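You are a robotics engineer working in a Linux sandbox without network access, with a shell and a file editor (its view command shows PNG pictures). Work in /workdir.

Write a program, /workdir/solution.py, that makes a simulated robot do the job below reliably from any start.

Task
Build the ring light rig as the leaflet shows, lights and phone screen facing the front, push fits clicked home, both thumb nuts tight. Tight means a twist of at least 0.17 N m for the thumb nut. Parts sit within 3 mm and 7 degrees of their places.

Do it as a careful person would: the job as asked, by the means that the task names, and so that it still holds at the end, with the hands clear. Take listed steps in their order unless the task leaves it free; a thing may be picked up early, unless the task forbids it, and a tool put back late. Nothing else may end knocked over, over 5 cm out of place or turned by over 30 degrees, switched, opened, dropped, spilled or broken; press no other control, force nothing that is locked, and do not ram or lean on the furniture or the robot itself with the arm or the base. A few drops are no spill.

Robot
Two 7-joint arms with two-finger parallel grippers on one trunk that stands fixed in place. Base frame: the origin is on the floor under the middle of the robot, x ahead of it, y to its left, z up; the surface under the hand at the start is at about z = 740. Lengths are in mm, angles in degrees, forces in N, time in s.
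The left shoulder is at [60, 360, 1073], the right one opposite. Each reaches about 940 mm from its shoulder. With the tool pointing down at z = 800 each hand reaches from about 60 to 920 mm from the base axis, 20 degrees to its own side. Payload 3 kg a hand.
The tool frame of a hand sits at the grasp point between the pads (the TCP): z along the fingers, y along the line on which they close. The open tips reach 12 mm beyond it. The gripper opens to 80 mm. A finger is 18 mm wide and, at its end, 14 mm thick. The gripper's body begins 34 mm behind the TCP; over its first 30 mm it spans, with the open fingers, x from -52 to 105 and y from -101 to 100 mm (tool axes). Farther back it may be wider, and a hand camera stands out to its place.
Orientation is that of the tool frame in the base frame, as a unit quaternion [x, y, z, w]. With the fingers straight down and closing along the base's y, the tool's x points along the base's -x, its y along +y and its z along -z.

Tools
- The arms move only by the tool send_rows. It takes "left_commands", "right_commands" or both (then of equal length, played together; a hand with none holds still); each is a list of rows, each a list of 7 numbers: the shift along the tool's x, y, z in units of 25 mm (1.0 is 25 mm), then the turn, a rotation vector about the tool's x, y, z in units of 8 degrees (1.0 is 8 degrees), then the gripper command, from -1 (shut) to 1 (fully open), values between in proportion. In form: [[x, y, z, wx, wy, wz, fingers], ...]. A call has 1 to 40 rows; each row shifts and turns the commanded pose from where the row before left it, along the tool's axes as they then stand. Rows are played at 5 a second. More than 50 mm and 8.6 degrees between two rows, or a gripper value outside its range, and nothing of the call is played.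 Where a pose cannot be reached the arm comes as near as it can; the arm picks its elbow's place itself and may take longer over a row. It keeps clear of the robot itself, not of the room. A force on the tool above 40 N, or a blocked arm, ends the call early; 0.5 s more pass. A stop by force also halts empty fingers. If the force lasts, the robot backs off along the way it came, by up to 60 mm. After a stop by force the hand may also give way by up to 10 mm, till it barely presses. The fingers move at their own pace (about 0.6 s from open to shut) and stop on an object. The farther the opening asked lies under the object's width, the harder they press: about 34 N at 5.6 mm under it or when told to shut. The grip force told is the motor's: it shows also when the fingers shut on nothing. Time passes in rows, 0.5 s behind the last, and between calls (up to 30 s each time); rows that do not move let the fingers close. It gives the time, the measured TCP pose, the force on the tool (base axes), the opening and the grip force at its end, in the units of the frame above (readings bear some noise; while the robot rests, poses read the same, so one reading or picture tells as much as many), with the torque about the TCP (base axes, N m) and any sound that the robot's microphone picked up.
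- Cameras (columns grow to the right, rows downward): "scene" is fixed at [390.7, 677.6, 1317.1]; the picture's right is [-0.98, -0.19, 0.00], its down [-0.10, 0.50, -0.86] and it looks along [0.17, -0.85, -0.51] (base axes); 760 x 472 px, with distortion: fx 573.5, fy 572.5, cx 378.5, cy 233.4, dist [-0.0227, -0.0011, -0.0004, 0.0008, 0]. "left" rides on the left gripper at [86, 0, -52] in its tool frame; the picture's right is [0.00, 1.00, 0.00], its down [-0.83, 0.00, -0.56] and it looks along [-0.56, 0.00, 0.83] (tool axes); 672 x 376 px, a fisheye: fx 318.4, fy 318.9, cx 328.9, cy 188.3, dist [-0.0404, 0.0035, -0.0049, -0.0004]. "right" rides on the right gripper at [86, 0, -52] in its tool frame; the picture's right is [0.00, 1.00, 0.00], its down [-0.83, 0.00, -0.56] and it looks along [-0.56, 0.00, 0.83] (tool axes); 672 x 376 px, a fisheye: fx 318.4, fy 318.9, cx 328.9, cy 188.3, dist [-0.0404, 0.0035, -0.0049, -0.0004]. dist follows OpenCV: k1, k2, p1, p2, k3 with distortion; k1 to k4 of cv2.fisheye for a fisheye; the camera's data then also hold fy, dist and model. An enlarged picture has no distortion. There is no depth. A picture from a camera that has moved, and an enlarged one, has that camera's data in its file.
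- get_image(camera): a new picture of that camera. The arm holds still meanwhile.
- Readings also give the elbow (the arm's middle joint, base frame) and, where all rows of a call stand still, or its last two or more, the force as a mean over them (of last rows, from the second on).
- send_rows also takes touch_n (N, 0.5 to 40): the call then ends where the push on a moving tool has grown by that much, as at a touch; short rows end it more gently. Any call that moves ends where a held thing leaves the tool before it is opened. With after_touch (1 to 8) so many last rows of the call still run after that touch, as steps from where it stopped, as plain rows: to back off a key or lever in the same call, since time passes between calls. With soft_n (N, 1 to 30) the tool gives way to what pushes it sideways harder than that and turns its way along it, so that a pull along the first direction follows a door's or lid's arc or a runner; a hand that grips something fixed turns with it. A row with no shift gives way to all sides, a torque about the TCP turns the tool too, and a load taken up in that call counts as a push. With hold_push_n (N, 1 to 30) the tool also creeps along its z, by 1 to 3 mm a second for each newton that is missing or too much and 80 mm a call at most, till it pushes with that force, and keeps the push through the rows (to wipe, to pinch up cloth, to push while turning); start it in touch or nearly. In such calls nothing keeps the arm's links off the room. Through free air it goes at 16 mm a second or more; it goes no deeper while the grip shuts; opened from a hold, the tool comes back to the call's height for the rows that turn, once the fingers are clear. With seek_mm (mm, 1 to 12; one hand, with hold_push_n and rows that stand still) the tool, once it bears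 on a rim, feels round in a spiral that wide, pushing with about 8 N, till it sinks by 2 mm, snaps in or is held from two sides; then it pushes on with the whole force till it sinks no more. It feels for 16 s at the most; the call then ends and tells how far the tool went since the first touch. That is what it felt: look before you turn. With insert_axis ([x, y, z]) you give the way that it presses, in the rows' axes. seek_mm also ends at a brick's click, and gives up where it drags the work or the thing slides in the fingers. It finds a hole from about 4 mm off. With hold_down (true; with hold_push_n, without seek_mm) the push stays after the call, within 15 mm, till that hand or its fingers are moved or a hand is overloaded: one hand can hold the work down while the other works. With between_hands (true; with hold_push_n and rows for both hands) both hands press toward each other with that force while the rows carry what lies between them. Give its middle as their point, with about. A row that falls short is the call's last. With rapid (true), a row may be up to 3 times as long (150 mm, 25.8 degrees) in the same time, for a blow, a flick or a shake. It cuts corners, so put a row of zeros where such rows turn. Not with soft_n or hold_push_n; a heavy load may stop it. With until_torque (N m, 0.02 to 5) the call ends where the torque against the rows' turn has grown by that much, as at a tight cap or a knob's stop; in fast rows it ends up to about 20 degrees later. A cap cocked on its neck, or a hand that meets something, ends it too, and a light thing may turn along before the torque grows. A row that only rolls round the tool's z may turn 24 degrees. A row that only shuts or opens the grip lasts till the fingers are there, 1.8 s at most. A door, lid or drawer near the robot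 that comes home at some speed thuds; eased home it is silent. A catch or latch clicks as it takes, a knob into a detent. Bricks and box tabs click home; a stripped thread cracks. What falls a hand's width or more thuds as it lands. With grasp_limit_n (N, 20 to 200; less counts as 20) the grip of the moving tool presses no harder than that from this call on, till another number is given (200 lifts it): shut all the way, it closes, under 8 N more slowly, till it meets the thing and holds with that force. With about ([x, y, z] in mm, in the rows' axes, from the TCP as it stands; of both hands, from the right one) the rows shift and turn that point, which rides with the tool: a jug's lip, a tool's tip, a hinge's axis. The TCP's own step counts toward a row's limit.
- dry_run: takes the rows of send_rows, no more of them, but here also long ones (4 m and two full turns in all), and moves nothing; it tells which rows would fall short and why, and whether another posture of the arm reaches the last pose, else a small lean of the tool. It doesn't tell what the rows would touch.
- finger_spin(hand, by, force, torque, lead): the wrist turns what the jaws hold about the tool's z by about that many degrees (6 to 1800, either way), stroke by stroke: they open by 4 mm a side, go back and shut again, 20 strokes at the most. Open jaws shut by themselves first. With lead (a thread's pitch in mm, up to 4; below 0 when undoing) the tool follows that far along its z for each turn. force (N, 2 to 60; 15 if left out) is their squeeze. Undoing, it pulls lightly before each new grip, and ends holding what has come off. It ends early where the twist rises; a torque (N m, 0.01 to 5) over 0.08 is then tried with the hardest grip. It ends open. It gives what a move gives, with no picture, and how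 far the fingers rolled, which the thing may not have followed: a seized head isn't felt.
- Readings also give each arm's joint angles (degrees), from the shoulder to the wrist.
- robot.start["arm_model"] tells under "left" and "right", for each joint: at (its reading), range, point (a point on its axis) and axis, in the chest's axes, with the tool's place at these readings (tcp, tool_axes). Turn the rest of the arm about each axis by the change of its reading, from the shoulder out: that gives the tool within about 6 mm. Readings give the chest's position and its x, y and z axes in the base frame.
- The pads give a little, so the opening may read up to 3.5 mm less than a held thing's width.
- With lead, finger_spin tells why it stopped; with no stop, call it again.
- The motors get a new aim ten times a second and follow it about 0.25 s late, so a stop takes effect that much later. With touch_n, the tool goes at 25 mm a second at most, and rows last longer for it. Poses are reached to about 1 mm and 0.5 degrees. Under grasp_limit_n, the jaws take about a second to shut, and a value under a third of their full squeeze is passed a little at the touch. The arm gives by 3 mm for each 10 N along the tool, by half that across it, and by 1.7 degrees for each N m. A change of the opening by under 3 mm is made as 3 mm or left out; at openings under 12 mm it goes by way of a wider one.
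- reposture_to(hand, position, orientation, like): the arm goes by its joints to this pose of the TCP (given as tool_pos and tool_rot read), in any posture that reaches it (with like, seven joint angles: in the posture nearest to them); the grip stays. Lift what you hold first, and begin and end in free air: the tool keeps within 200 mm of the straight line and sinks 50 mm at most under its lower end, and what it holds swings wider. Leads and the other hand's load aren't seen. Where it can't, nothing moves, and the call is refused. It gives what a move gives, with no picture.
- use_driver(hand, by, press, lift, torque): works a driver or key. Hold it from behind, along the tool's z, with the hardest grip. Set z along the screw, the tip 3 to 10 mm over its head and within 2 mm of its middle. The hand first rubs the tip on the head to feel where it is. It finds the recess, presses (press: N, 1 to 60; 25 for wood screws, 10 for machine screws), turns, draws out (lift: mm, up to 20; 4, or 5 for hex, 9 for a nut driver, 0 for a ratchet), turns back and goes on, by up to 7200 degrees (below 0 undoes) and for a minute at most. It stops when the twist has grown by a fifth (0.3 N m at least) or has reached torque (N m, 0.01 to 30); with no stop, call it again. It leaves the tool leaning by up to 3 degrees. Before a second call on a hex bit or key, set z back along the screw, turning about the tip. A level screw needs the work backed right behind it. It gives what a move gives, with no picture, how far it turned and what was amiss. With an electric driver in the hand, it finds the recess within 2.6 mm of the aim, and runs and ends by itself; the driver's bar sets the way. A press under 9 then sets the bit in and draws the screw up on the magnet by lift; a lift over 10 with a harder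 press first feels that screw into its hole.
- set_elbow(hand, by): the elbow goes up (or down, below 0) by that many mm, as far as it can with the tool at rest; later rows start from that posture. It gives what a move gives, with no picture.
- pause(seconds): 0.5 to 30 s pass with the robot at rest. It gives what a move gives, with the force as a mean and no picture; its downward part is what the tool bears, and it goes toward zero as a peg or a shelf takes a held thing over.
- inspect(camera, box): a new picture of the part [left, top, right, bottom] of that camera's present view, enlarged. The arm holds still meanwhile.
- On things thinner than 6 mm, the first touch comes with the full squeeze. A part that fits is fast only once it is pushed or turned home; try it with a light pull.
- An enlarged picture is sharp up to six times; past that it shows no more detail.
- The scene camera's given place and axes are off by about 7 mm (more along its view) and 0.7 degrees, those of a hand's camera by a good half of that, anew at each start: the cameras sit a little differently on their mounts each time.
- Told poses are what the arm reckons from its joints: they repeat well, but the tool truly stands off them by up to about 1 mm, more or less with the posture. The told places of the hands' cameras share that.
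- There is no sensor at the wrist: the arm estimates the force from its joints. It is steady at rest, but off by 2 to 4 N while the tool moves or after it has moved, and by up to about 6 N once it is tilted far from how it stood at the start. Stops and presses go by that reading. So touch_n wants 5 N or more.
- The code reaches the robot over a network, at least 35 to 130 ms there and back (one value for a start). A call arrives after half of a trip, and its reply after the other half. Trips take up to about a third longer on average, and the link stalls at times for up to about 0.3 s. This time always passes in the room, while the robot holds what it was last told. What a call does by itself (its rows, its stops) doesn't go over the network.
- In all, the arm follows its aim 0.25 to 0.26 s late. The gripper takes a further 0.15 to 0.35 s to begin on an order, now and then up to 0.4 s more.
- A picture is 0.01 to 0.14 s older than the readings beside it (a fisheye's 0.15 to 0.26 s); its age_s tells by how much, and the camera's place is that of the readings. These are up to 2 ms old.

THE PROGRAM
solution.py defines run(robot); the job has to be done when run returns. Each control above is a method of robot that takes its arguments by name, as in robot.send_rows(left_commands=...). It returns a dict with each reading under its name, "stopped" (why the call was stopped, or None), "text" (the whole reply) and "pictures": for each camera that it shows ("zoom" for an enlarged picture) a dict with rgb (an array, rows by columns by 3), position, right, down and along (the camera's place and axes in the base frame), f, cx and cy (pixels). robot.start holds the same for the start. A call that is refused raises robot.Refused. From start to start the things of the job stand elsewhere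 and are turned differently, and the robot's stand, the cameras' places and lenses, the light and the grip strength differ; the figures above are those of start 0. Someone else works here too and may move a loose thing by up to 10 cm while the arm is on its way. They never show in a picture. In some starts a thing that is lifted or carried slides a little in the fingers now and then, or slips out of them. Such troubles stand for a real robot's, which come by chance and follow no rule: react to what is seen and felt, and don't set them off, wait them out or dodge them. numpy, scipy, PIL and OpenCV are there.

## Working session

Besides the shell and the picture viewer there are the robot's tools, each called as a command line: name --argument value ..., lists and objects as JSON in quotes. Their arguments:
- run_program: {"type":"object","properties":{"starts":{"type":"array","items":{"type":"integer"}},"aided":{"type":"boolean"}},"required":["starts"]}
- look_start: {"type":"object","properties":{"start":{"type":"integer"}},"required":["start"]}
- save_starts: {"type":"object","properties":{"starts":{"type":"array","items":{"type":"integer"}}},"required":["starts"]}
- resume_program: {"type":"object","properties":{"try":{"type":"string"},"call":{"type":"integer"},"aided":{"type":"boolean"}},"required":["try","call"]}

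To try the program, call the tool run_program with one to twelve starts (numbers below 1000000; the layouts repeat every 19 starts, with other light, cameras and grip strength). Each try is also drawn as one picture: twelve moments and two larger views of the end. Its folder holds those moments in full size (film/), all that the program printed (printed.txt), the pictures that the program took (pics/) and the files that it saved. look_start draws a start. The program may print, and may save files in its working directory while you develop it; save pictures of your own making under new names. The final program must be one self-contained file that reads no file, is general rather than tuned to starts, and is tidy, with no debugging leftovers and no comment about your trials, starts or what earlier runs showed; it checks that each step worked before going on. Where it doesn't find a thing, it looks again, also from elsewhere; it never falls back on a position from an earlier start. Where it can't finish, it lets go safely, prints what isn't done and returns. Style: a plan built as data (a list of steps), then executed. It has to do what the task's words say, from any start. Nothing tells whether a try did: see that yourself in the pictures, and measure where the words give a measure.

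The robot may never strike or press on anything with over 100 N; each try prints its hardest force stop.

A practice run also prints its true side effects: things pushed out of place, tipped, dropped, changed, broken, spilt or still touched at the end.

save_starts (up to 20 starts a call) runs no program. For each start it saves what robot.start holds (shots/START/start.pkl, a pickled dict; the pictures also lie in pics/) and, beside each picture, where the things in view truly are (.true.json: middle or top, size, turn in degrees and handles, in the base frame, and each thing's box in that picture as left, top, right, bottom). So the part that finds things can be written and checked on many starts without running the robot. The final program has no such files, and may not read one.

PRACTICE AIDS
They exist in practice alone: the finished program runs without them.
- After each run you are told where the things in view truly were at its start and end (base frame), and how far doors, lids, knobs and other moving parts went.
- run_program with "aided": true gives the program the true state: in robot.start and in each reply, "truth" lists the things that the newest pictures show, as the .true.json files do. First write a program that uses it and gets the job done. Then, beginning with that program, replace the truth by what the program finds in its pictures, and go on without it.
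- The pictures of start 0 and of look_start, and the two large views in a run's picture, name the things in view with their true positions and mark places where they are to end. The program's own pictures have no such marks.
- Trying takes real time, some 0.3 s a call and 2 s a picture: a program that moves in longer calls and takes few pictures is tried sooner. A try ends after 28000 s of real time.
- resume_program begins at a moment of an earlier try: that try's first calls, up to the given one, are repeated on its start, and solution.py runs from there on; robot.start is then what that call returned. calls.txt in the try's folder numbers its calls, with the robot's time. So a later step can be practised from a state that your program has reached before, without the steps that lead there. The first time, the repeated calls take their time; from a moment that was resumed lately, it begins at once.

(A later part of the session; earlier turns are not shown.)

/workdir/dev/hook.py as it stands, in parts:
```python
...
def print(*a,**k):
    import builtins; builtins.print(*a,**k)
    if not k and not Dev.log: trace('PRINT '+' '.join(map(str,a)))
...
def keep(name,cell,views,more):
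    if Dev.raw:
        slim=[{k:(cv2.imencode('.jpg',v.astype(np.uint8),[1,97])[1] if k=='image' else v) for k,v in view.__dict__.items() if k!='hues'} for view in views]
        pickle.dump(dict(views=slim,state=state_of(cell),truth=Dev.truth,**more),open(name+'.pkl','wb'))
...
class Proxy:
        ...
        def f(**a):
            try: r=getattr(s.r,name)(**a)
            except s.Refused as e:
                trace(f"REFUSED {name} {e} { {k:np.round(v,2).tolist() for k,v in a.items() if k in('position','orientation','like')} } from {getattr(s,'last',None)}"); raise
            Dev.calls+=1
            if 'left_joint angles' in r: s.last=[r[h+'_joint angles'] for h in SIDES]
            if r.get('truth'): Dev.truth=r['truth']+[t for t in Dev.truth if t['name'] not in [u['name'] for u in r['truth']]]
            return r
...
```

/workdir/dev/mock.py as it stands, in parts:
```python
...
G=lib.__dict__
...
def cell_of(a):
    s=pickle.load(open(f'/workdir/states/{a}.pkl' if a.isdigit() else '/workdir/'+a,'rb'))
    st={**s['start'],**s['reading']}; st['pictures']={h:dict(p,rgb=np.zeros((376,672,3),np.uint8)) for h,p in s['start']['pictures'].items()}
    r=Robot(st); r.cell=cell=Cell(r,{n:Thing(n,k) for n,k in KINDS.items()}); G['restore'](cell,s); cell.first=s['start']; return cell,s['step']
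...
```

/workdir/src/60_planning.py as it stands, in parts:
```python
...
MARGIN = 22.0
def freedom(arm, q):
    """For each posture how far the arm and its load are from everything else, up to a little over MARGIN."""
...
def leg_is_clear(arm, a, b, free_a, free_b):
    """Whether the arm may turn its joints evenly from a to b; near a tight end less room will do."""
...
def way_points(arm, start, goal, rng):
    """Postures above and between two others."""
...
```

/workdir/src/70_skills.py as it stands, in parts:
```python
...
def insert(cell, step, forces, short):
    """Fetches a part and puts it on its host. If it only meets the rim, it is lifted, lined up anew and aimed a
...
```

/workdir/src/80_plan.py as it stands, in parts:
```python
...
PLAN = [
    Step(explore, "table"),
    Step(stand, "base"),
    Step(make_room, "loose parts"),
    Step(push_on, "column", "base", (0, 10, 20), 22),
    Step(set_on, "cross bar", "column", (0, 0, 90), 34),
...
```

```bash
cd /workdir && cat src/50_cell.py && cat /tmp/t.py
```

```text
# ---------------------------------------------------------------------------------------------
# The robot, and what it believes about the room
# ---------------------------------------------------------------------------------------------

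class Thing:
    """A thing in the room. Its pose is None for as long as it is not known. Once mounted it is part of the rig,
    and rocks if it rides on the cross bar."""

    def __init__(self, name, kind):
        self.name, self.kind, self.pose = name, kind, None
        self.mounted = self.rocks = self.clicked = False
        self.bad_grasps = []


class Arm:
    """One arm with its hand and camera. While it holds a load, `grasp` is the tool's pose in the load's frame,
    and `sure` tells whether that can be trusted."""

    def __init__(self, cell, side):
        self.cell, self.side, self.model = cell, side, Kinematics(cell.reading, side)
        self.mount, self.wood = np.eye(4), None
        self.wide = View(cell.reading["pictures"][side], side, self.mount, None, np.zeros(3))
        self.opening, self.load, self.grasp, self.held_width, self.sure = 80.0, None, None, 0.0, True

    def read(self, name):
        return np.array(self.cell.reading[f"{self.side}_{name}"], float)

    @property
    def other(self):
        return self.cell.arms[1 - SIDES.index(self.side)]

    @property
    def tool(self):
        return pose(self.read("tool_pos"), Rotation.from_quat(self.read("tool_rot")).as_matrix())

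    @property
    def joints(self):
        return self.read("joint angles")

    @property
    def width(self):
        return float(self.read("grip_width"))

    def balls(self, q=None, tools=None):
        """The balls of arm and hand in these postures, or in the present one."""
        if q is None:
            centres, radii = self.balls(self.joints[None], self.tool)
            return centres[0], radii
        return joined(self.model.balls(q), hand_balls(self.model.forward(q) if tools is None else tools, self.width))

    def rows(self, goals, step, swing):
        """Rows that take the tool along straight lines through these poses."""
        rows, now = [], self.tool
        for goal in goals:
            twist = to_twist(inverse(now) @ goal)
            count = int(np.ceil(max(np.linalg.norm(twist[:3]) / step, np.linalg.norm(twist[3:]) / swing, 0.1)))
            for k in range(count):
                along = twist[:3] @ turn(twist[3:] * k / count)[:3, :3]
                rows.append([*along / count / 25, *twist[3:] / count / 8, self.opening / 40 - 1])
            now = goal
        return np.array(rows).tolist()

    def move(self, *goals, step=25.0, swing=6.0, **options):
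        """Moves through these poses; tells whether it was stopped on the way."""
        rows = self.rows(goals, step, swing)
        for first in range(0, len(rows), 40):
            if self.cell.call("send_rows", **{f"{self.side}_commands": rows[first:first + 40]}, **options)["stopped"]:
                return not self.cell.faint_hold() or self.move(goals[-1], step=step, swing=swing, **options)
        return False

    def glide(self, *goals, step=25.0):
        """Moves through poses that should be in free air."""
        if self.move(*goals, step=step):
            raise Trouble(f"the {self.side} arm was stopped: {self.cell.reading['stopped']}")

    def reposture(self, goal, q, halvings=3):
        """Turns the joints to a posture; in two halves if the robot refuses to go there at once."""
        try:
            self.cell.call("reposture_to", hand=self.side, position=goal[:3, 3].tolist(), like=q.tolist(),
                           orientation=Rotation.from_matrix(goal[:3, :3]).as_quat().tolist())
        except Refusal:
            if not halvings:
                raise
            middle = (self.joints + q) / 2
            self.reposture(self.model.forward(middle)[0], middle, halvings - 1)
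            self.reposture(goal, q, halvings - 1)
        if self.cell.faint_hold():
            self.reposture(goal, q, halvings)
        if self.cell.reading["stopped"]:
            raise Trouble(f"the {self.side} arm was stopped: {self.cell.reading['stopped']}")

    def grip(self, opening):
        self.opening = float(np.clip(opening, 0, 80))
        self.move(self.tool)

    def feels(self, width, force=3.0):
        """Whether the fingers press on something that is about this wide."""
        return self.read("finger_force") > force and width - 5 < self.width < width + 3

    def take(self, thing, grasp, width):
        """Shuts the fingers on a thing that is this wide between them; on a soft one so little that it stays round."""
        if thing.kind.soft:
            self.grip(width)
        self.grip(width - 3.8 if thing.kind.soft else 0)
        if not self.feels(width, 0.25 if thing.kind.soft else 3):
            missed = self.width
            self.grip(width + 16)
            raise Trouble(f"the fingers shut to {missed:.0f} mm and did not find the {thing.name}")
        self.load, self.grasp, self.held_width, self.sure = thing, grasp, self.width, True

    def release(self, opening):
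        self.load = None
        self.grip(opening)

    def look(self, points=None):
        """A picture of the hand's camera: the whole view, or enlarged around these points."""
        self.cell.rest()
        if points is None:
            return self.view(self.cell.robot.get_image(camera=self.side)["pictures"][self.side])
        pixels = self.wide.pixels(apply(inverse(self.tool @ CAMERA @ self.mount), points))
        low, high = np.clip(pixels.min(0), 0, self.wide.size), np.clip(pixels.max(0), 0, self.wide.size)
        half = np.clip(np.max(high - low) / 2 + 8, 56, 180)
        middle = np.clip((low + high) / 2, half, self.wide.size - half)
        box = np.r_[middle - half, middle + half].round().astype(int).tolist()
        return self.view(self.cell.robot.inspect(camera=self.side, box=box)["pictures"]["zoom"])

    def view(self, picture):
        return View(picture, self.side, self.mount, joined(self.balls(), self.other.balls()), self.wood)


class Cell:
    """The robot at its table."""

    def __init__(self, robot, things):
        self.robot, self.reading, self.things = robot, robot.start, things
        self.moving, self.clicks, self.pops = False, 0, 0
        self.arms = [Arm(self, side) for side in SIDES]
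        self.table = np.array([(300.0, -950.0), (1000.0, 550.0)])
        self.unexplored = [(Shape([box((300, 1000), (-950, 550), (TABLE, 910), "wood"),
                                   box((760, 1000), (-600, 300), (TABLE, 1010), "wood")], step=100), np.eye(4))]

    def call(self, control, **arguments):
        """Calls the robot and keeps track of what its hands hold."""
        try:
            self.reading, self.moving = getattr(self.robot, control)(**arguments), control != "pause"
        except self.robot.Refused as refusal:
            raise Refusal(f"the robot refused: {refusal}") from None
        trace_call(self, control, arguments)  # dev
        self.clicks += "snap" in str(self.reading.get("heard"))
        self.pops += "pop" in str(self.reading.get("heard"))
        for arm in self.arms:
            load = arm.load
            if load and not load.kind.soft and (arm.read("finger_force") < 3 or arm.width < 0.6 * arm.held_width - 1):
                arm.load = load.pose = None
                raise Trouble(f"the {load.name} slipped out of the fingers")
            if load:
                load.pose = arm.tool @ inverse(arm.grasp)
        return self.reading

    def faint_hold(self):
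        """Whether the last call ended only because the light hold on a soft load could no longer be felt."""
        return "left the tool" in str(self.reading["stopped"]) and any(arm.load.kind.soft for arm in self.arms if arm.load)

    def rest(self):
        if self.moving:
            self.call("pause", seconds=0.5)

    def placed(self, skip=()):
        return [thing for thing in self.things.values() if thing.pose is not None and thing not in skip]

    def rig(self, skip=()):
        return [thing for thing in self.placed(skip) if thing.mounted]

    def missing(self):
        return [thing for thing in self.things.values() if thing.pose is None and thing.name != "phone rest"]

    def holder(self, thing):
        return next((arm for arm in self.arms if arm.load is thing), None)

    def shapes(self, skip=()):
        return [(thing.kind.hull, thing.pose) for thing in self.placed(skip)]

    def obstacles(self, skip=()):
        return self.shapes(skip) + self.unexplored

    def room(self, centres, radii, skip=(), enough=15):
        """For each set of balls its distance from the things and from the wall behind the table."""
        wall = np.min(self.table[1, 0] - centres[..., 0] - radii, 1)
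        return np.minimum(wall, clearance(centres, radii, self.obstacles(skip), enough))


def above_table(centres, radii):
    return np.min(centres[..., 2] - radii, 1) - TABLE


def before_robot(centres, radii):
    return np.min(centres[..., 0] - radii, 1) - 170


import sys; args=sys.argv[1:]; sys.argv=sys.argv[:1]
sys.path.insert(0,'/workdir/dev')
from mock import *
cell,k=cell_of(args[0])
fw=G['find_way']
def find_way(arm,goal,rng):
    t0=time.time(); w=fw(arm,goal,rng)
    if w is None:
        t1=time.time()
        q=np.vstack([arm.joints,goal,way_points(arm,arm.joints,goal,rng)]); free=freedom(arm,q); keep=free>=MARGIN; keep[:2]=True; q,free=q[keep],free[keep]
        a=[j for j in range(2,len(q)) if leg_is_clear(arm,q[0],q[j],free[0],free[j])]; b=[j for j in range(2,len(q)) if leg_is_clear(arm,q[j],q[1],free[j],free[1])]
        print('\nnodes',len(q),'from start',len(a),'to goal',len(b),'both',len(set(a)&set(b)),'pairs',sum(leg_is_clear(arm,q[i],q[j],free[i],free[j]) for i in a[:8] for j in b[:8]),'t %.1f'%(t1-t0))
        raise SystemExit
    return w
G['find_way']=find_way
PLAN[k].skill(cell,PLAN[k])
```

```bash
cd /workdir && cat src/70_skills.py
```

```text
# ---------------------------------------------------------------------------------------------
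# Fetching and laying down
# ---------------------------------------------------------------------------------------------

TOUCH, LIGHT, FIRM, HARD = 8.0, (14,), (16, 23, 31), (16, 23, 31, 36)
FROM_ABOVE = turn(X, 180)


def close_in(arm, thing, grasp, width):
    """Moves the open fingers around a thing and shuts them; draws back if that fails."""
    goal, hover = thing.pose @ grasp, arm.tool
    arm.move(goal @ shift(z=-40), goal, touch_n=TOUCH)
    try:
        if apart(arm.tool, goal)[0] > 3:
            raise Trouble(f"the fingers met something on the way to the {thing.name}")
        arm.take(thing, grasp, width)
    except Trouble:
        arm.move(hover)
        raise


def pick(cell, task):
    """Lifts a task's thing by a grasp from which it can get to its goal; gives the arm that holds it."""
    thing = task.thing
    for _ in range(5):
        cost, arm, hold = route(cell, task)
        if arm is None:
            raise Trouble(f"no hand can get at the {thing.name}")
        trace(f"route {arm.side} {cost:.1f} grasp {hold.grasp[:3, 3].round()} {hold.grasp[:3, 2].round(1)} w{hold.width}")  # dev
        thing.pose = hold.place
        travel(arm, hold.place @ hold.grasp @ shift(z=-PICKING.back), hold.q)
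        arm.grip(hold.width + PICKING.spare)
        if not locate(arm, thing):
            continue
        try:
            close_in(arm, thing, hold.grasp, hold.width)
        except Trouble as trouble:
            print(trouble)
            if locate(arm, thing):
                thing.bad_grasps.append(thing.pose @ hold.grasp)
            continue
        arm.glide(shift(z=PICKING.rise) @ arm.tool, step=10)
        return arm
    raise Trouble(f"the {thing.name} could not be picked up")


def hand_over(giver, task):
    """Passes the load to the other hand, in a grasp by which that can put it at its goal, if there is a way to."""
    taker, thing, cell = giver.other, giver.load, giver.cell
    wanted = best_per_grasp(puts(taker, task, thing.kind.grasps))
    meeting = thing.kind.light and exchange(giver, thing, giver.grasp, giver.held_width, wanted)
    if meeting:
        travel(giver, meeting.at @ giver.grasp, meeting.giver_q)
        travel(taker, thing.pose @ meeting.grasp @ shift(z=-70), meeting.taker_q)
        taker.grip(meeting.width + 14)
        views = both_look(cell, around(thing))
        results = [fit([guess], views, cell.shapes([thing])) for guess in [in_fingers(giver, 4), *slides(giver, views)]]
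        thing.pose = unsquashed(max(results, key=lambda result: result.support[0]).poses[0])
        trace_look(cell, views, [thing], [thing.pose], f"handover {[r.support.round(2) for r in results]}")  # dev
        before, giver.grasp = giver.grasp, inverse(thing.pose) @ giver.tool
        if max(apart(before, giver.grasp)) > 5:
            raise Trouble(f"the {thing.name} has slid in the fingers")
        close_in(taker, thing, meeting.grasp, meeting.width)
        let_go(giver, Sweep(10, 0, 70))


def bring(cell, task):
    """Gets a task's thing above its goal, into a hand that can put it there; gives that arm and the exact goal."""
    for _ in range(3):
        arm = cell.holder(task.thing) or pick(cell, task)
        if arm.sure and not len(puts(arm, task).cost):
            hand_over(arm, task)
            arm = cell.holder(task.thing)
        ends = puts(arm, task)
        if arm.sure and len(ends.cost):
            best = np.argmin(ends.cost + np.linalg.norm(ends.q - arm.joints, axis=1) / 200)
            travel(arm, shift(z=task.sweep.rise) @ ends.place[best] @ arm.grasp, ends.q[best])
            return arm, ends.place[best]
        put_aside(arm, task)
    raise Trouble(f"no hand can get the {task.thing.name} to its place")


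def let_go(arm, sweep):
    arm.release(arm.held_width + sweep.spare + (6 if arm.load.kind.soft else 2))
    arm.glide(arm.tool @ shift(z=-sweep.back), step=12)


def lay_down(arm, place):
    """Lowers the load from just above a place on the table until it stands, and lets go."""
    thing = arm.load
    if not arm.move(shift(z=10) @ place @ arm.grasp, step=8, touch_n=TOUCH):
        arm.move(shift(z=-10) @ place @ arm.grasp, step=1.5, touch_n=TOUCH)
    thing.pose = levelled(thing.pose, place, thing.kind.shape.middle)
    let_go(arm, LAYING)
    locate(arm, thing)


def put_aside(arm, task=None):
    """Lays the load on a free spot of the table; with a task, so that it can best be taken anew for that.
    If the grasp allows none of the poses in which it rests, it is set down as it hangs."""
    thing, cell, held, choices = arm.load, arm.cell, arm.load.pose, []
    lowest = lambda T: apply(T, thing.kind.shape.points)[:, 2].min()
    hanging = FROM_ABOVE @ inverse(arm.grasp)
    hanging = shift(z=-min(lowest(hanging), -15)) @ hanging
    wish = (cell.table[0, 0] + 150, 0.4 * arm.model.shoulder[1])
    for rest, yaw in itertools.product([rest for rest in thing.kind.rests if lowest(rest) < 1] + [hanging], range(0, 360, 45)):
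        turned = turn(Z, yaw) @ rest
        twins = (turned @ thing.kind.symmetry @ arm.grasp)[:, 2]
        if np.any((twins[:, 2] < -0.2) & (np.abs(twins[:, 1]) < 0.3)) and (not choices or task and rest is not hanging):
            spots = free_spots(cell, thing, turned[None], wish)[:200:8, None] @ thing.kind.symmetry
            ends = holds(arm, thing, spots.reshape(-1, 4, 4), present_grasp(arm), LAYING, lenient=rest is hanging)
            if len(ends.cost):
                thing.pose = ends.place[0]
                choices.append((ends.cost[0] + (route(cell, task).cost if task else 0), pick_out(ends, 0)))
                thing.pose = held
    if not choices:
        raise Trouble(f"there is no place to lay the {thing.name} down")
    end = min(choices, key=lambda choice: choice[0])[1]
    travel(arm, shift(z=LAYING.rise) @ end.place @ arm.grasp, end.q)
    lay_down(arm, end.place)


# ---------------------------------------------------------------------------------------------
# Building
# ---------------------------------------------------------------------------------------------

PITCH, THREAD, STROKE, TIGHT = 1.0, 6.0, 80, 0.25
HOME, DEEPEST, BAR_THICKNESS = 2.0, 15.0, 12.0
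SPINNING = Sweep(spare=16, rise=0, back=60, rolls=tuple(np.linspace(-STROKE / 2, STROKE / 2, 5)))
MOUNTING, PRESSING = Sweep(spare=10, rise=30, back=60), Sweep(spare=0, rise=40, back=0)
CLAMPING = Sweep(spare=11, rise=0, back=60)


def task_of(cell, step):
    sweep = MOUNTING._replace(rise=MOUNTING.rise + step.depth)
    return Task(cell.things[step.part], cell.things[step.host].pose @ shift(*step.seat), sweep)


def foreseen_cost(cell, step):
    """The cost of a step once all earlier parts are on the rig. It is infinite only if the part's place is out of reach."""
    poses = {thing: thing.pose for thing in cell.things.values()}
    for earlier in PLAN[:PLAN.index(step)]:
        if earlier.host:
            cell.things[earlier.part].pose = task_of(cell, earlier).goal
    task = task_of(cell, step)
    cost = min(route(cell, task).cost, LAYING_ANEW)
    task.thing.pose = task.goal
    later_holds = {screw_on: spinning_holds, clamp_on: clamping_holds}.get(step.skill)
    if cost == LAYING_ANEW and not any(len(puts(arm, task, task.thing.kind.grasps).cost) for arm in cell.arms):
        cost = np.inf
    elif later_holds and not later_holds(cell, task.thing):
        cost = np.inf
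    for thing, T in poses.items():
        thing.pose = T
    return cost


def building_cost(cell, limit):
    """The cost of all mounting steps, as far as it stays below the limit. An awkward part can be moved beforehand."""
    total = 0.0
    for step in PLAN:
        if step.host and total < limit:
            cost = foreseen_cost(cell, step)
            movable = AWKWARD < cost < np.inf and any(len(picks(arm, cell.things[step.part]).cost) for arm in cell.arms)
            total += min(cost, AWKWARD if movable else 100) ** 1.5
    return total


def rearrange(cell, thing, yaws, wish, cost_at):
    """Moves a thing to the cheapest of some free spots near the wished one, unless it is better where it lies."""
    here, tried = thing.pose, []
    flat = pose((0, 0, here[2, 3] - TABLE), here[:3, :3])
    best, least = here, np.inf
    for spot in [here, *free_spots(cell, thing, np.array([turn(Z, yaw) @ flat for yaw in yaws]), wish)]:
        if len(tried) < 14 and not any(apart(spot, other)[0] + 2 * apart(spot, other)[1] < 65 for other in tried):
            thing.pose = spot
            cost = cost_at(least) + 3 * bool(tried)
            thing.pose = here
            trace(f"{thing.name[:4]} at {spot[:2, 3].round()} {np.degrees(np.arctan2(spot[1, 0], spot[0, 0])):.0f}: {cost:.1f}")  # dev
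            if cost < least and (not tried or route(cell, Task(thing, spot, LAYING)).cost < AWKWARD):
                best, least = spot, cost
            tried.append(spot)
    if best is not here:
        lay_down(*bring(cell, Task(thing, best, LAYING)))


def empty_hands(cell):
    for arm in cell.arms:
        if arm.load:
            put_aside(arm)


def stand(cell, step):
    """Stands the base where all parts can be brought to it, with its front toward the robot."""
    def cost_at(limit):
        cost = np.sum(((base.pose[:2, 3] - wish) / (150, 80)) ** 2) + (angle_between(base.pose[:3, 1], X) / 30) ** 2
        return cost + building_cost(cell, limit - cost)

    empty_hands(cell)
    base, wish = cell.things[step.part], (cell.table[0, 0] + 220, -120)
    facing = np.degrees(np.arctan2(base.pose[0, 0], base.pose[1, 0])) + 180
    rearrange(cell, base, facing + np.array([0, -15, 15, -30, 30]), wish, cost_at)
    base.mounted = True


def make_room(cell, step):
    """Moves the parts that would be hard to get at once the rig stands."""
    empty_hands(cell)
    middle = cell.things["base"].pose[1, 3]
    for later in PLAN:
        if later.host and foreseen_cost(cell, later) > AWKWARD:
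            part = cell.things[later.part]
            wish = cell.table[0, 0] + 160, middle + np.copysign(290, part.pose[1, 3] - middle)
            rearrange(cell, part, range(0, 360, 45), wish, lambda limit: foreseen_cost(cell, later))


def offset(part, seat):
    """The twist by which a part is off a seat."""
    twist = to_twist(inverse(part.kind.twin(seat, part.pose)) @ part.pose)
    return twist * (1, 1, 1, 1, 1, not part.kind.round)


def steer(arm, goal):
    """Moves to a goal nearby, and once more if the readings at rest show the tool beside it."""
    for _ in range(2):
        stopped = arm.move(goal, step=8, swing=3, touch_n=TOUCH)
        arm.cell.rest()
        if stopped or apart(arm.tool, goal)[0] < 0.6:
            break


def line_up(arm, step):
    """Measures and steers until the load hangs right over its peg, stud or socket; gives its seat as it is now."""
    part, host, planned = arm.load, arm.cell.things[step.host], arm.grasp
    for gap, reach in ((6, 7), (2.5, 4), (2.5, 3), (2.5, 3)):
        focus = apply(host.pose, np.add(step.seat, (0, 0, step.depth)))
        seat = part.kind.twin(measure(arm, host, focus, reach) @ shift(*step.seat), part.pose)
        off = offset(part, seat)
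        trace(f"{part.name} off {off.round(1)}")  # dev
        if max(apart(planned, arm.grasp)) > 4 and not len(puts(arm, task_of(arm.cell, step)).cost):
            raise Trouble(f"the {part.name} has slid too far in the fingers")
        steer(arm, seat @ shift(z=step.depth + gap) @ arm.grasp)
        if gap < 6 and np.linalg.norm(off[:2]) < 1.2 and np.linalg.norm(off[3:]) < 2:
            break
    return seat


def push(arm, down, force):
    """Moves the tool on in this direction until it meets this force."""
    arm.move(shift(*(8 + force) * down) @ arm.tool, step=1.0, touch_n=force)


def seek(arm, down):
    """Feels round on a rim, pressing lightly in this direction, until the load sinks in."""
    arm.move(arm.tool, hold_push_n=TOUCH, seek_mm=3, insert_axis=(down @ arm.tool[:3, :3]).tolist())


def lower(arm, step, seat, forces, short):
    """Lowers the load onto its host, and pushes with each of these forces in turn until it clicks or is no more
    than `short` above its seat. Tells whether it got past the rim; of a soft load only the cameras can tell."""
    part, cell, clicks, rim = arm.load, arm.cell, arm.cell.clicks, step.depth - 5
    arm.move(seat @ shift(z=-DEEPEST if forces else short) @ arm.grasp, step=1.5, touch_n=TOUCH)
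    if part.kind.soft:
        off = offset(part, measure(arm, cell.things[step.host], seat[:3, 3], 7) @ shift(*step.seat))
        trace(f"lowered {off.round(1)}")  # dev
        return off[2] < rim and np.linalg.norm(off[3:]) < 12
    if forces and offset(part, seat)[2] > rim:
        trace(f"on the rim {offset(part, seat).round(1)}")  # dev
        seek(arm, -seat[:3, 2])
    for force in forces:
        height = offset(part, seat)[2]
        trace(f"lowered {offset(part, seat).round(1)}")  # dev
        if height < max(short + 1.5, -DEEPEST) or cell.clicks > clicks or force > forces[0] and height > rim:
            break
        push(arm, -seat[:3, 2], force)
    trace(f"pushed {offset(part, seat).round(1)}")  # dev
    return offset(part, seat)[2] < rim


def insert(cell, step, forces, short):
    """Fetches a part and puts it on its host. If it only meets the rim, it is lifted, lined up anew and aimed a
    little nearer to the watching camera or farther from it, for that is the way in which pictures tell least."""
    task, host = task_of(cell, step), cell.things[step.host]
    arm, place = bring(cell, task)
    part, clicks = arm.load, cell.clicks
    watch(arm.other, apply(place, (0, 0, step.depth)), [part, host], sweep_poses(place @ arm.grasp, task.sweep))
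    away = unit((place - arm.other.tool @ CAMERA)[:3, 3] * (1, 1, 0))
    for nudge in (0, -1.5, 1.5, 0):
        seat = shift(*nudge * away) @ line_up(arm, step)
        if nudge:
            steer(arm, shift(*nudge * away) @ arm.tool)
        above = shift(z=8) @ arm.tool
        try:
            entered = lower(arm, step, seat, forces, short)
        except Trouble:
            arm.move(above, step=8)
            raise
        if entered:
            part.mounted, part.clicked = True, cell.clicks > clicks
            part.rocks = host.rocks or part is cell.things["cross bar"]
            let_go(arm, task.sweep)
            return
        arm.glide(above, step=8)
    raise Trouble(f"the {part.name} does not go onto the {host.name}")


def height_on_host(cell, step):
    """Measures how far a part stands above its seat, and its pose. If it does not stand there, it counts as loose."""
    part, host = cell.things[step.part], cell.things[step.host]
    part.pose = seat = part.kind.twin(host.pose @ shift(*step.seat), part.pose)
    views = both_look(cell, around(part, 18)) + both_look(cell, None)
    for tilts in ([np.eye(4)], [turn(axis, angle) for axis in (X, Y) for angle in (-4, 0, 4)]):
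        guesses = [Guess(part.kind.shape, seat @ shift(z=z) @ tilt, seat, np.array([2, 2, 4, 2, 2, 3.0]))
                   for z in range(0, 6 if part.clicked else step.depth, 5) for tilt in tilts]
        result = fit_on_rig(cell, views, part, guesses, host, 5)
        if result.support[0] > GOOD_SUPPORT:
            break
    part.pose = result.poses[0]
    off = offset(part, result.poses[1] @ shift(*step.seat))
    trace(f"{part.name} sits {off.round(1)}")  # dev
    if not part.clicked and result.support[0] < SUPPORT:
        part.mounted, part.pose = False, None
        raise Trouble(f"the {part.name} is not on the {host.name}")
    if not part.clicked and (np.linalg.norm(off[:2]) > 4 or np.linalg.norm(off[3:]) > 7):
        part.mounted = False
        raise Trouble(f"the {part.name} sits askew")
    part.pose = host.pose @ shift(*step.seat) @ shift(z=off[2] * (off[2] > HOME)) @ turn(Z, np.clip(off[5], -4, 4))
    return off[2], result.poses[0]


def best_holds(cell, part, tools, width, sweep):
    """For each arm that can get at a mounted part with one of these tool poses: the cost, the arm and its hold."""
    best, grasps = [], Grasps(np.array(tools), np.full(len(tools), width), np.zeros(len(tools)))
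    for arm in cell.arms:
        found = holds(arm, part, part.pose @ part.kind.symmetry, grasps, sweep)
        cost = found.cost + np.linalg.norm(found.q - arm.joints, axis=1) / 100
        best += [Route(cost.min(), arm, pick_out(found, cost.argmin()))] if len(cost) else []
    return sorted(best, key=lambda option: option.cost)


def spinning_holds(cell, nut):
    return best_holds(cell, nut, [shift(z=20) @ FROM_ABOVE], 25, SPINNING)


def pressing_holds(cell, part):
    """The tips of the shut fingers lie on top of the part."""
    tools = [shift(z=part.kind.shape.high[2]) @ turn(Z, yaw) @ turn(Y, lean) @ FROM_ABOVE @ shift(z=-12)
             for yaw in range(0, 360, 30) for lean in (-30, -15, 0, 15, 30)]
    return best_holds(cell, part, tools, 0, PRESSING)


def clamping_holds(cell, part):
    """One finger lies on top of the part, and the other one under the cross bar."""
    top, underside = part.kind.shape.high[2], -BAR_THICKNESS
    tools = [turn(Z, yaw) @ pose((0, 0, (top + underside) / 2), axes(Y, up)) for yaw in range(-30, 31, 15) for up in (Z, -Z)]
    return best_holds(cell, part, tools, top - underside + 3, CLAMPING)


def hover_over(cell, part, options, sweep):
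    """Takes one hand over a mounted part and the other one to where it can watch; gives the first and its hold."""
    if not options:
        raise Trouble(f"no hand can get at the {part.name}")
    _, arm, hold = options[0]
    tool = hold.place @ hold.grasp
    travel(arm, shift(z=sweep.rise) @ tool @ shift(z=-sweep.back), hold.q)
    arm.grip(hold.width + sweep.spare)
    watch(arm.other, part.pose[:3, 3], [part], sweep_poses(tool, sweep))
    return arm, hold


def press(cell, step, forces=HARD):
    """Presses a part down with the tips of the shut fingers, with each of these forces in turn until it clicks."""
    part, clicks = cell.things[step.part], cell.clicks
    arm, hold = hover_over(cell, part, pressing_holds(cell, part), PRESSING)
    tool, hover = hold.place @ hold.grasp, arm.tool
    arm.move(shift(z=10) @ tool, step=8, touch_n=TOUCH)
    arm.move(shift(z=-20) @ tool, step=1.5, touch_n=TOUCH)
    for force in forces:
        if cell.clicks == clicks:
            push(arm, -Z, force)
    arm.glide(hover, step=8)
    arm.grip(60)
    part.clicked |= cell.clicks > clicks


def clamp(cell, step):
    """Squeezes a part onto the cross bar between the fingers, which puts no load on the rest of the rig."""
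    part, clicks = cell.things[step.part], cell.clicks
    arm, hold = hover_over(cell, part, clamping_holds(cell, part), CLAMPING)
    height, seen = height_on_host(cell, step)
    tool, hover = part.kind.twin(seen, hold.place) @ shift(z=-height) @ hold.grasp, arm.tool
    if height < CLAMPING.spare - 4:
        steer(arm, tool @ shift(z=-30))
        steer(arm, tool)
        if apart(arm.tool, tool)[0] < 2:
            arm.grip(0)
            arm.grip(0)
            arm.grip(80)
        arm.glide(tool @ shift(z=-30), hover, step=12)
    part.clicked |= cell.clicks > clicks


def secure(cell):
    """Presses the ring light home again if a load on the cross bar has levered it off its peg."""
    if cell.pops and cell.things["ring light"].mounted:
        cell.pops = 0
        press(cell, next(step for step in PLAN if step.part == "ring light"))


def set_on(cell, step, forces=LIGHT, short=0):
    """A part that only has to be put on; it is pressed lightly if it stays too high."""
    part = cell.things[step.part]
    if not part.mounted:
        insert(cell, step, forces, short)
    for last in (False, True):
        secure(cell)
        if height_on_host(cell, step)[0] < HOME:
            return
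        if not last:
            press(cell, step, LIGHT)
    part.mounted = False
    raise Trouble(f"the {part.name} does not go all the way down")


def push_on(cell, step, forces=FIRM, short=-np.inf, means=(press,)):
    """A push fit. Until it has clicked and is down on its seat, these further means are used in turn."""
    part = cell.things[step.part]
    if not part.mounted:
        insert(cell, step, forces, short)
    for further in (*means, None):
        secure(cell)
        if height_on_host(cell, step)[0] < HOME and part.clicked:
            return
        if further:
            further(cell, step)
    raise Trouble(f"the {part.name} has not clicked home")


def slip_on(cell, step):
    """A soft push fit. Squashed in the fingers it would jam, so it is let go as soon as it is well over the rim."""
    push_on(cell, step, forces=(), short=step.depth - 10)


def clamp_on(cell, step):
    """A push fit on the cross bar's short arm, where a push from above would lever the ring light off."""
    push_on(cell, step, forces=(), short=4, means=(clamp, press))


def ease_on(cell, step):
    """A part that is put on the cross bar's short arm without any push."""
    set_on(cell, step, forces=(), short=1)


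def screw_on(cell, step):
    """A thumb nut: it is set on its stud, then spun down stroke by stroke until it is tight."""
    nut = cell.things[step.part]
    if not nut.mounted:
        insert(cell, step, LIGHT, short=THREAD)
    nut.pose = cell.things[step.host].pose @ shift(*step.seat)
    arm, hold = hover_over(cell, nut, spinning_holds(cell, nut), SPINNING)
    height, seen = height_on_host(cell, step)
    first = pose(apply(seen, hold.grasp[:3, 3]), (hold.place @ hold.grasp)[:3, :3]) @ turn(Z, -STROKE / 2)
    hover, tight = arm.tool, False
    steer(arm, first @ shift(z=-25))
    steer(arm, first)
    for k in range(int((THREAD + 3) / PITCH * 360 / STROKE)):
        back = arm.tool @ turn(Z, to_twist(inverse(arm.tool) @ first)[5])
        arm.move(back, first @ shift(z=min(k * STROKE / 360 * PITCH, height)), swing=23)
        stopped = cell.call("finger_spin", hand=arm.side, by=STROKE, lead=PITCH, torque=TIGHT)["stopped"]
        if stopped:
            tight = "torque asked" in stopped
            break
    arm.grip(arm.opening)
    arm.glide(arm.tool @ shift(z=-25), hover, step=12)
    if height_on_host(cell, step)[0] > HOME or not tight:
        raise Trouble(f"the {nut.name} is not tight yet")
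```

```bash
cd /workdir && cat src/65_looking.py src/80_plan.py && cat dev/mock.py
```

```text
# ---------------------------------------------------------------------------------------------
# Looking
# ---------------------------------------------------------------------------------------------

# Hand, the camera's position, the spot it looks at, and where the bottom of its picture points.
LOOKOUTS = [
    ("right", (620, -580, 1190), (590, -480, TABLE), -X),
    ("left", (620, 230, 1190), (590, 100, TABLE), -X),
    ("left", (300, 150, 1190), (600, 80, TABLE), X),
    ("right", (620, -200, 1190), (610, -220, TABLE), -X),
    ("right", (300, -400, 1190), (660, -330, TABLE), X),
]
MORE_LOOKOUTS = [
    ("left", (480, 0, 1170), (780, -100, TABLE), X),
    ("right", (480, -600, 1120), (780, -500, TABLE), X),
    ("left", (480, 400, 1120), (760, 250, TABLE), X),
]
SUPPORT, GOOD_SUPPORT = 0.25, 0.45


def look_from(cell, lookouts):
    views = []
    for side, position, spot, down in lookouts:
        arm = cell.arms[SIDES.index(side)]
        tool = pose(position, axes(np.subtract(spot, position), down)) @ inverse(CAMERA)
        try:
            travel(arm, tool, arm.model.postures([tool])[0][0])
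        except Trouble as trouble:
            print(f"A look is left out: {trouble}")
        views.append(arm.look())
    return views


def calibrate(cell, views, reach, spread=10.0):
    """Fits all that was found, and the hand cameras' mounts, to the views; gives the views corrected."""
    things = [thing for thing in cell.placed() if thing.kind.pinches]
    guesses = [lying(thing.kind, thing.pose, spread) for thing in things]
    result = fit(guesses, views, cell.shapes(things), reach, (0.5, 0.05), (4, 0.5))
    for thing, T in zip(things, result.poses):
        thing.pose = levelled(T, thing.pose, thing.kind.shape.middle)
    for arm, twist in zip(cell.arms, result.mounts):
        arm.mount = arm.mount @ from_twist(twist)
    return [view.moved(result.mounts[SIDES.index(view.side)]) for view in views]


def close_looks(eye, landmark):
    """Two pictures from near above a thing, with the camera turned differently."""
    views = []
    for _ in range(2):
        found = vantages(eye, apply(landmark.pose, landmark.kind.shape.middle), (55, 75), (190, 230))
        across = (found.tool @ CAMERA)[:, :3, 0]
        take_up(eye, found, found.camera[:, 2] / 100 + sum(4 * across @ view.camera[:3, 0] for view in views))
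        views.append(eye.look())
    return views


def find(cell, thing, views, area=None, shake=(1, 0.15)):
    """Searches the views for a thing lying on the table or on the base."""
    floors = (TABLE,) if cell.unexplored or not thing.kind.light else (TABLE, TABLE + 20)
    search = Search(thing.kind, views, cell.shapes([thing]), cell.table)
    thing.pose = search.at_rest(cell.table if area is None else area, floors, shake)
    if thing.name == "phone" and thing.pose is not None and thing.pose[2, 2] > 0.9:
        cell.things["phone rest"].pose = thing.pose @ shift(z=TABLE - thing.pose[2, 3])


def explore(cell, step):
    """Finds the table and all things on it, the large ones first, and calibrates the hand cameras on them."""
    views = look_from(cell, LOOKOUTS)
    for arm in cell.arms:
        arm.wood = np.mean([view.wood for view in views if view.side == arm.side], 0)
    cell.table = find_table(views)
    for more in ([], MORE_LOOKOUTS):
        if cell.missing():
            views += look_from(cell, more)
        for thing in cell.missing():
            find(cell, thing, views, shake=(1, 0.15) if cell.placed() else (3, 0.4))
            if thing.name in ("base", "cross bar") and thing.pose is not None:
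                views = calibrate(cell, views, 10)
    if cell.missing():
        raise Trouble("not found: " + ", ".join(thing.name for thing in cell.missing()))
    calibrate(cell, views, 4)
    cell.unexplored = []
    trace_survey(cell, views)  # dev
    views = []
    for eye, landmark in zip(cell.arms, ("cross bar", "base")):
        views += close_looks(eye, cell.things[landmark])
    calibrate(cell, views, 8, spread=2.0)
    trace_survey(cell, views)  # dev


def look_around(cell):
    """Finds what is lost, and whatever else no longer lies where it did."""
    views = []
    for lookouts in (LOOKOUTS, MORE_LOOKOUTS):
        views += look_from(cell, lookouts)
        for thing in cell.placed():
            if thing.kind.pinches and not thing.mounted:
                search = Search(thing.kind, views, cell.shapes([thing]), cell.table)
                thing.pose = search.best([thing.pose], 4, least=0.33)
        for thing in cell.missing():
            find(cell, thing, views)
        trace_survey(cell, views)  # dev
        if not cell.missing():
            return
    raise Trouble("not found: " + ", ".join(thing.name for thing in cell.missing()))


def around(thing, margin=10.0):
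    """The corners of a box around a thing."""
    shape = thing.kind.shape
    return apply(thing.pose, np.array(list(itertools.product(*zip(shape.low - margin, shape.high + margin)))))


def locate(arm, thing):
    """Measures a loose thing before the hand, and searches if it is gone. Tells whether it lay where expected."""
    cell, before = arm.cell, thing.pose
    view, middle = arm.look(around(thing)), pose(thing.kind.shape.middle)
    turned_over = [before @ middle @ turn(X, 180) @ inverse(middle)] * thing.kind.round
    found = Search(thing.kind, [view], cell.shapes([thing]), cell.table).best([before, *turned_over], 5, (0.5, 0.05), 0.33)
    trace_look(cell, [view], [thing], [found], "locate")  # dev
    if found is not None and alike(found, [before, *turned_over], 7):
        thing.pose = found
        return alike(found, [before], 7)
    views = [view, arm.look()]
    find(cell, thing, views, apply(before, thing.kind.shape.middle)[:2] + np.array([[-170], [170]]))
    trace_look(cell, views, [thing], [thing.pose], "search")  # dev
    if thing.pose is None:
        raise Trouble(f"the {thing.name} is no longer where it was")
    thing.pose = thing.kind.twin(thing.pose, before)
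    return alike(thing.pose, [before], 7)


def in_fingers(arm, spread, T=None):
    """The guess that the load is about at this pose, or where it was, but for sliding between the pads.
    The pose of a soft load includes how the pads squash it."""
    kind, T = arm.load.kind, arm.load.pose if T is None else T
    squash = np.diag([1, min((arm.width + 0.7) / kind.pinches[0].width, 1) if kind.soft else 1, 1, 1])
    return Guess(kind.shape, arm.tool @ squash @ inverse(arm.tool) @ T, arm.tool, np.array([spread, 0.6, spread, 1, spread, 1]))


def unsquashed(T):
    return pose(T[:3, 3], axes(T[:3, 2], T[:3, 1]))


def both_look(cell, points):
    return [arm.look(points) for arm in cell.arms]


def cube(centre, half):
    return centre + half * np.array(list(itertools.product((-1, 1), repeat=3)))


def move_rig(cell, move):
    for thing in cell.rig():
        thing.pose = move @ thing.pose


def find_rig(cell, views):
    """Searches for the base near where it was, and moves the whole rig along."""
    base = cell.things["base"]
    search = Search(base.kind, views, cell.shapes(cell.rig()), cell.table)
    found = search.at_rest(base.pose[:2, 3] + np.array([[-170], [170]]))
    if found is not None and max(apart(found, base.pose)) > 5:
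        move_rig(cell, found @ inverse(base.pose))


def fit_on_rig(cell, views, part, guesses, host, reach):
    """Fits a part, from the best of some guesses, and its host. The rig is first fitted as one body, with the cross
    bar rocked this way and that, for it has play on the column; then the host is let loose a little."""
    rig, bar = cell.rig([part]), cell.things["cross bar"]
    loose, wholes = cell.shapes(rig + [part]), []
    for angle in (0, -1.4, 1.4, -2.8, 2.8) if bar in rig else (0,):
        rock = bar.pose @ turn(Y, angle) @ inverse(bar.pose)
        shapes = [(thing.kind.shape, rock @ thing.pose if thing.rocks else thing.pose) for thing in rig]
        wholes.append(Guess(*shapes.pop(rig.index(host)), host.pose, np.array([3, 3, 0.5, 0.2, 0.2, 2]), shapes))
    whole = max(wholes, key=lambda body: fit([guesses[0], body], views, loose, reach).support[1])
    guess, first = max([(guess, fit([guess, whole], views, loose, reach)) for guess in guesses], key=lambda pair: pair[1].support[0])
    move = first.poses[1] @ inverse(whole.pose)
    tilt = 1.0 if host is bar else 0.05
    alone = Guess(host.kind.shape, first.poses[1], first.poses[1] @ pose(host.kind.shape.middle), np.array([1, 1, 1, tilt, tilt, 1]))
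    result = fit([guess._replace(pose=first.poses[0]), alone], views, loose + [(shape, move @ T) for shape, T in whole.riders], 3)
    trace_look(cell, views, [part, host], result.poses, f"fit {first.support.round(2)} {result.support.round(2)}")  # dev
    if result.support[1] > SUPPORT:
        move_rig(cell, levelled(move @ host.pose, host.pose) @ inverse(host.pose))
    return result


def slides(arm, views):
    """Guesses at how the load may have slid and turned, without leaving the pads."""
    kind = arm.load.kind
    search = Search(kind, views, arm.cell.shapes([arm.load]), arm.cell.table)
    starts = np.array([arm.tool @ shift(x, 0, z) @ turn(Y, a) for x in (-6, 6) for z in (-6, 6) for a in range(-60, 61, 20)])
    poses = search.climb(starts @ inverse(arm.grasp), starts, np.eye(6)[[0, 2, 4]])
    poses = poses[kind.hull.distance((inverse(poses) @ arm.tool)[:, :3, 3]) < 12]
    return [in_fingers(arm, 6, T) for T in poses[search.leading(poses, 4)]] if len(poses) else []


def measure(arm, host, focus, reach):
    """Measures with both cameras how the load sits in the fingers; gives the host's pose as it is now."""
    cell, load = arm.cell, arm.load
    views = both_look(cell, np.vstack([cube(focus, 40), cube(arm.tool[:3, 3], 10)])) + both_look(cell, None)
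    result = fit_on_rig(cell, views, load, [in_fingers(arm, 4)], host, reach)
    if result.support[0] < GOOD_SUPPORT:
        result = fit_on_rig(cell, views, load, [in_fingers(arm, 4), *slides(arm, views)], host, reach)
    if result.support[1] < SUPPORT:
        find_rig(cell, [eye.look() for eye in cell.arms])
        raise Trouble(f"the {host.name} cannot be made out")
    if result.support[0] < SUPPORT + 0.1:
        arm.sure = False
        raise Trouble(f"the {load.name} cannot be made out in the fingers")
    load.pose = unsquashed(result.poses[0])
    arm.grasp = inverse(load.pose) @ arm.tool
    return result.poses[1]


# ---------------------------------------------------------------------------------------------
# The plan
# ---------------------------------------------------------------------------------------------

# All things, in the order in which they are searched for.
THINGS = [("base", base), ("leaflet", leaflet), ("ring light", ring_light), ("cross bar", bar), ("phone", phone),
          ("microphone holder", holder), ("phone cradle", cradle), ("fill light", fill_light),
          ("microphone", microphone), ("foam windshield", foam), ("first thumb nut", thumb_nut),
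          ("second thumb nut", thumb_nut), ("column", column), ("phone rest", phone_rest)]

# A part goes on its host, at `seat` in the host's frame, coming straight down over the last `depth` mm.
Step = namedtuple("Step", "skill part host seat depth", defaults=[None, None, None])
PLAN = [
    Step(explore, "table"),
    Step(stand, "base"),
    Step(make_room, "loose parts"),
    Step(push_on, "column", "base", (0, 10, 20), 22),
    Step(set_on, "cross bar", "column", (0, 0, 90), 34),
    Step(set_on, "microphone holder", "cross bar", (-70, 0, 12), 19),
    Step(set_on, "fill light", "cross bar", (70, 0, 12), 19),
    Step(screw_on, "first thumb nut", "cross bar", (-70, 0, 18), 13),
    Step(screw_on, "second thumb nut", "cross bar", (70, 0, 18), 13),
    Step(push_on, "microphone", "microphone holder", (-56, 0, 6), 26),
    Step(slip_on, "foam windshield", "microphone", (0, 0, 45), 26),
    Step(push_on, "ring light", "column", (0, 0, 102), 22),
    Step(clamp_on, "phone cradle", "cross bar", (0, -52, 12), 18),
    Step(ease_on, "phone", "phone cradle", (0, 0, 26), 28),
]
TRIES = 5


def carry_out(cell, step):
    """Tries a step until it has worked; tells whether it has."""
    for _ in range(TRIES):
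        try:
            if cell.missing() and not cell.unexplored:
                look_around(cell)
            step.skill(cell, step)
            return True
        except Trouble as trouble:
            print(f"{step.part}: {trouble}")
    return False


def finish(cell):
    """Lays down what the hands still hold, and takes them clear."""
    for arm in cell.arms:
        try:
            if arm.load:
                put_aside(arm)
        except Trouble as trouble:
            print(trouble)
    for arm in 2 * cell.arms:
        try:
            park(arm)
        except Trouble as trouble:
            print(trouble)


def run(robot):
    cell = Cell(robot, {name: Thing(name, kind()) for name, kind in THINGS})
    todo = list(PLAN)
    while Dev.resume and trace_step(cell, todo[0]): todo.pop(0)  # dev
    for step in list(todo):
        if trace_step(cell, step): return  # dev
        if carry_out(cell, step):
            todo.remove(step)
        elif not (step.host and cell.things[step.part].mounted):
            break
    finish(cell)
    print("Not done: " + ", ".join(step.part for step in todo) if todo else "The rig is built.")


"""mock.py N|statefile... [-v]: kinematic dry run of the whole plan from a state after the survey; perception is stubbed"""
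import os,sys,types,time
os.makedirs('/tmp/mock',exist_ok=True); sys.path.insert(0,'/workdir/dev')
import lib
from lib import *
G=lib.__dict__
exec(open('/workdir/dev/hook.py').read(),G); Dev=G['Dev']; os.chdir('/tmp/mock'); Dev.log=sys.stdout
VERB='-v' in sys.argv
class Robot:
    class Refused(Exception): pass
    def __init__(s,st):
        s.start=st; s.rd={k:v for k,v in st.items() if k not in('pictures','truth')}; s.K={h:Kinematics(st,h) for h in SIDES}; s.n=0; s.reps=0; s.cell=None
    def put(s,h,T,q):
        q,ok=s.K[h].solve(T[None],q,20,relax=0.0)
        if not ok[0]: print('  !! unreachable',h,T[:3,3])
        s.rd[h+'_tool_pos']=T[:3,3].tolist(); s.rd[h+'_tool_rot']=Rotation.from_matrix(T[:3,:3]).as_quat().tolist(); s.rd[h+'_joint angles']=q[0].tolist()
    def out(s,dt,**k): s.n+=1; s.rd['clock']+=dt; return {**s.rd,'stopped':None,'text':'','heard':None,**k}
    def reposture_to(s,hand,position,orientation,like):
        s.reps+=1; s.put(hand,pose(position,Rotation.from_quat(orientation).as_matrix()),np.array(like)); return s.out(3)
    def pause(s,seconds): return s.out(seconds)
    def finger_spin(s,**k): return s.out(10,stopped='torque asked')
    def send_rows(s,touch_n=None,seek_mm=None,**k):
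        more={}
        for h in SIDES:
            rows=k.get(h+'_commands')
            if rows:
                T=pose(s.rd[h+'_tool_pos'],Rotation.from_quat(s.rd[h+'_tool_rot']).as_matrix()); arm=s.cell.arms[SIDES.index(h)]
                for r in rows:
                    N=T@from_twist(np.r_[np.array(r[:3])*25,np.array(r[3:6])*8])
                    if touch_n and arm.load and (N@inverse(arm.grasp))[2,3]<Robot.floor: more=dict(stopped='touch',heard='snap' if touch_n>25 else None); break
                    T=N
                s.put(h,T,np.array(s.rd[h+'_joint angles'])); w=(rows[-1][6]+1)*40; held=Robot.width.get(h,0)
                s.rd[h+'_grip_width']=max(w,held); s.rd[h+'_finger_force']=30*(w<held); n=len(rows)
                if w>held+3: Robot.width[h]=0
                if not arm.load and (w==0 or (touch_n or 0)>15): more['heard']='snap'
        return s.out(0.6+0.2*n,**more)
Robot.width={}
_take=Arm.take
def take(self,thing,grasp,width): Robot.width[self.side]=width-1; _take(self,thing,grasp,width)
Arm.take=take
def wrap(name,before):
    f=G[name]
    def g(*a,**k): before(*a,**k); return f(*a,**k)
    G[name]=g
wrap('hand_over',lambda g,t:print('  [handover',g.load.name,end='] '))
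wrap('put_aside',lambda g,t=None:print('  [put aside',g.load.name,end='] '))
wrap('lay_down',lambda a,p:(setattr(Robot,'floor',p[2,3]-0.5),print(f'<{a.load.name[:6]} to {p[0,3]:.0f},{p[1,3]:.0f}>',end=' ')))
wrap('line_up',lambda a,s:setattr(Robot,'floor',task_of(a.cell,s).goal[2,3]-0.5))
def height(cell,step):
    p=cell.things[step.part]; p.pose=cell.things[step.host].pose@shift(*step.seat); return 0,p.pose
Arm.look=lambda s,p=None:None
G.update(locate=lambda a,t:True,measure=lambda arm,host,*a:host.pose,height_on_host=height,trace_look=lambda *a:0,slides=lambda *a:[],
  fit=lambda guesses,*a,**k:Fit([g.pose for g in guesses],np.ones(len(guesses)),None))
def quiet(t):
    if ' at [' in t and '-b' in sys.argv: print(t,end='; ')
    if t.startswith('route'): print(t[6],t.split()[2],end=' ')
if not VERB: G.update(trace_call=lambda *a:0,trace=quiet)
KINDS={n:kind_of(n) for n,_ in THINGS}
def cell_of(a):
    s=pickle.load(open(f'/workdir/states/{a}.pkl' if a.isdigit() else '/workdir/'+a,'rb'))
    st={**s['start'],**s['reading']}; st['pictures']={h:dict(p,rgb=np.zeros((376,672,3),np.uint8)) for h,p in s['start']['pictures'].items()}
    r=Robot(st); r.cell=cell=Cell(r,{n:Thing(n,k) for n,k in KINDS.items()}); G['restore'](cell,s); cell.first=s['start']; return cell,s['step']
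if __name__=='__main__':
    for a in [a for a in sys.argv[1:] if a[0]!='-']:
        cell,k=cell_of(a); t0=time.time(); r=cell.robot; print('==',a,end=' ')
        for step in PLAN[k:]:
            if a.isdigit(): pickle.dump(dict(G['state_of'](cell),step=PLAN.index(step),start=cell.first),open(f'/workdir/mstates/{a}_{PLAN.index(step)}.pkl','wb'))
            if not carry_out(cell,step): print('FAILED',step.part); break
        finish(cell); print('| calls',r.n,'repostures',r.reps,'clock %.0f cpu %.0f'%(r.rd['clock'],time.time()-t0),'base',to_twist(cell.things['base'].pose)[[0,1,5]].round())
```

```bash
cd /workdir && cat > /tmp/t.py <<'EOF'
import sys; args=sys.argv[1:]; sys.argv=sys.argv[:1]
sys.path.insert(0,'/workdir/dev')
from mock import *
import traceback
cell,k=cell_of(args[0])
fw=G['find_way']; cnt=[0]
def find_way(arm,goal,rng):
    t0=time.time(); w=fw(arm,goal,rng)
    if w is None:
        t1=time.time()
        q=np.vstack([arm.joints,goal,way_points(arm,arm.joints,goal,rng)]); free=freedom(arm,q); keep=free>=MARGIN; keep[:2]=True; q,free=q[keep],free[keep]
        a=[j for j in range(2,len(q)) if leg_is_clear(arm,q[0],q[j],free[0],free[j])]; b=[j for j in range(2,len(q)) if leg_is_clear(arm,q[j],q[1],free[j],free[1])]
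        print('\n',[f.name for f in traceback.extract_stack()[-5:-1]],arm.side,'free',free[:2].round(1),'nodes',len(q),'from start',len(a),'to goal',len(b),'both',len(set(a)&set(b)),'t %.1f'%(t1-t0), q[0].round(), q[1].round())
        cnt[0]+=1
        if cnt[0]>7: raise SystemExit
    return w
G['find_way']=find_way
PLAN[k].skill(cell,PLAN[k])
EOF
export OMP_NUM_THREADS=1 OPENBLAS_NUM_THREADS=1; (python3 /tmp/t.py mstates/6_11.pkl 2>&1 | tail -12 | cut -c1-260) & (python3 /tmp/t.py mstates/9_13.pkl 2>&1 | tail -12 | cut -c1-260 > /tmp/o2; ) ; wait; cat /tmp/o2
```

```text
  File "/workdir/src/70_skills.py", line 429, in push_on
    insert(cell, step, forces, short)
    ~~~~~~^^^^^^^^^^^^^^^^^^^^^^^^^^^
  File "/workdir/src/70_skills.py", line 284, in insert
    arm, place = bring(cell, task)
                 ~~~~~^^^^^^^^^^^^
  File "/workdir/src/70_skills.py", line 77, in bring
    travel(arm, shift(z=task.sweep.rise) @ ends.place[best] @ arm.grasp, ends.q[best])
    ~~~~~~^^^^^^^^^^^^^^^^^^^^^^^^^^^^^^^^^^^^^^^^^^^^^^^^^^^^^^^^^^^^^^^^^^^^^^^^^^^^
  File "/workdir/src/60_planning.py", line 101, in travel
    raise Trouble(f"the {arm.side} arm finds no clear way")
lib.Trouble: the right arm finds no clear way
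  File "/workdir/src/70_skills.py", line 284, in insert
    arm, place = bring(cell, task)
                 ~~~~~^^^^^^^^^^^^
  File "/workdir/src/70_skills.py", line 70, in bring
    arm = cell.holder(task.thing) or pick(cell, task)
                                     ~~~~^^^^^^^^^^^^
  File "/workdir/src/70_skills.py", line 31, in pick
    travel(arm, hold.place @ hold.grasp @ shift(z=-PICKING.back), hold.q)
    ~~~~~~^^^^^^^^^^^^^^^^^^^^^^^^^^^^^^^^^^^^^^^^^^^^^^^^^^^^^^^^^^^^^^^
  File "/workdir/src/60_planning.py", line 101, in travel
    raise Trouble(f"the {arm.side} arm finds no clear way")
lib.Trouble: the right arm finds no clear way
```

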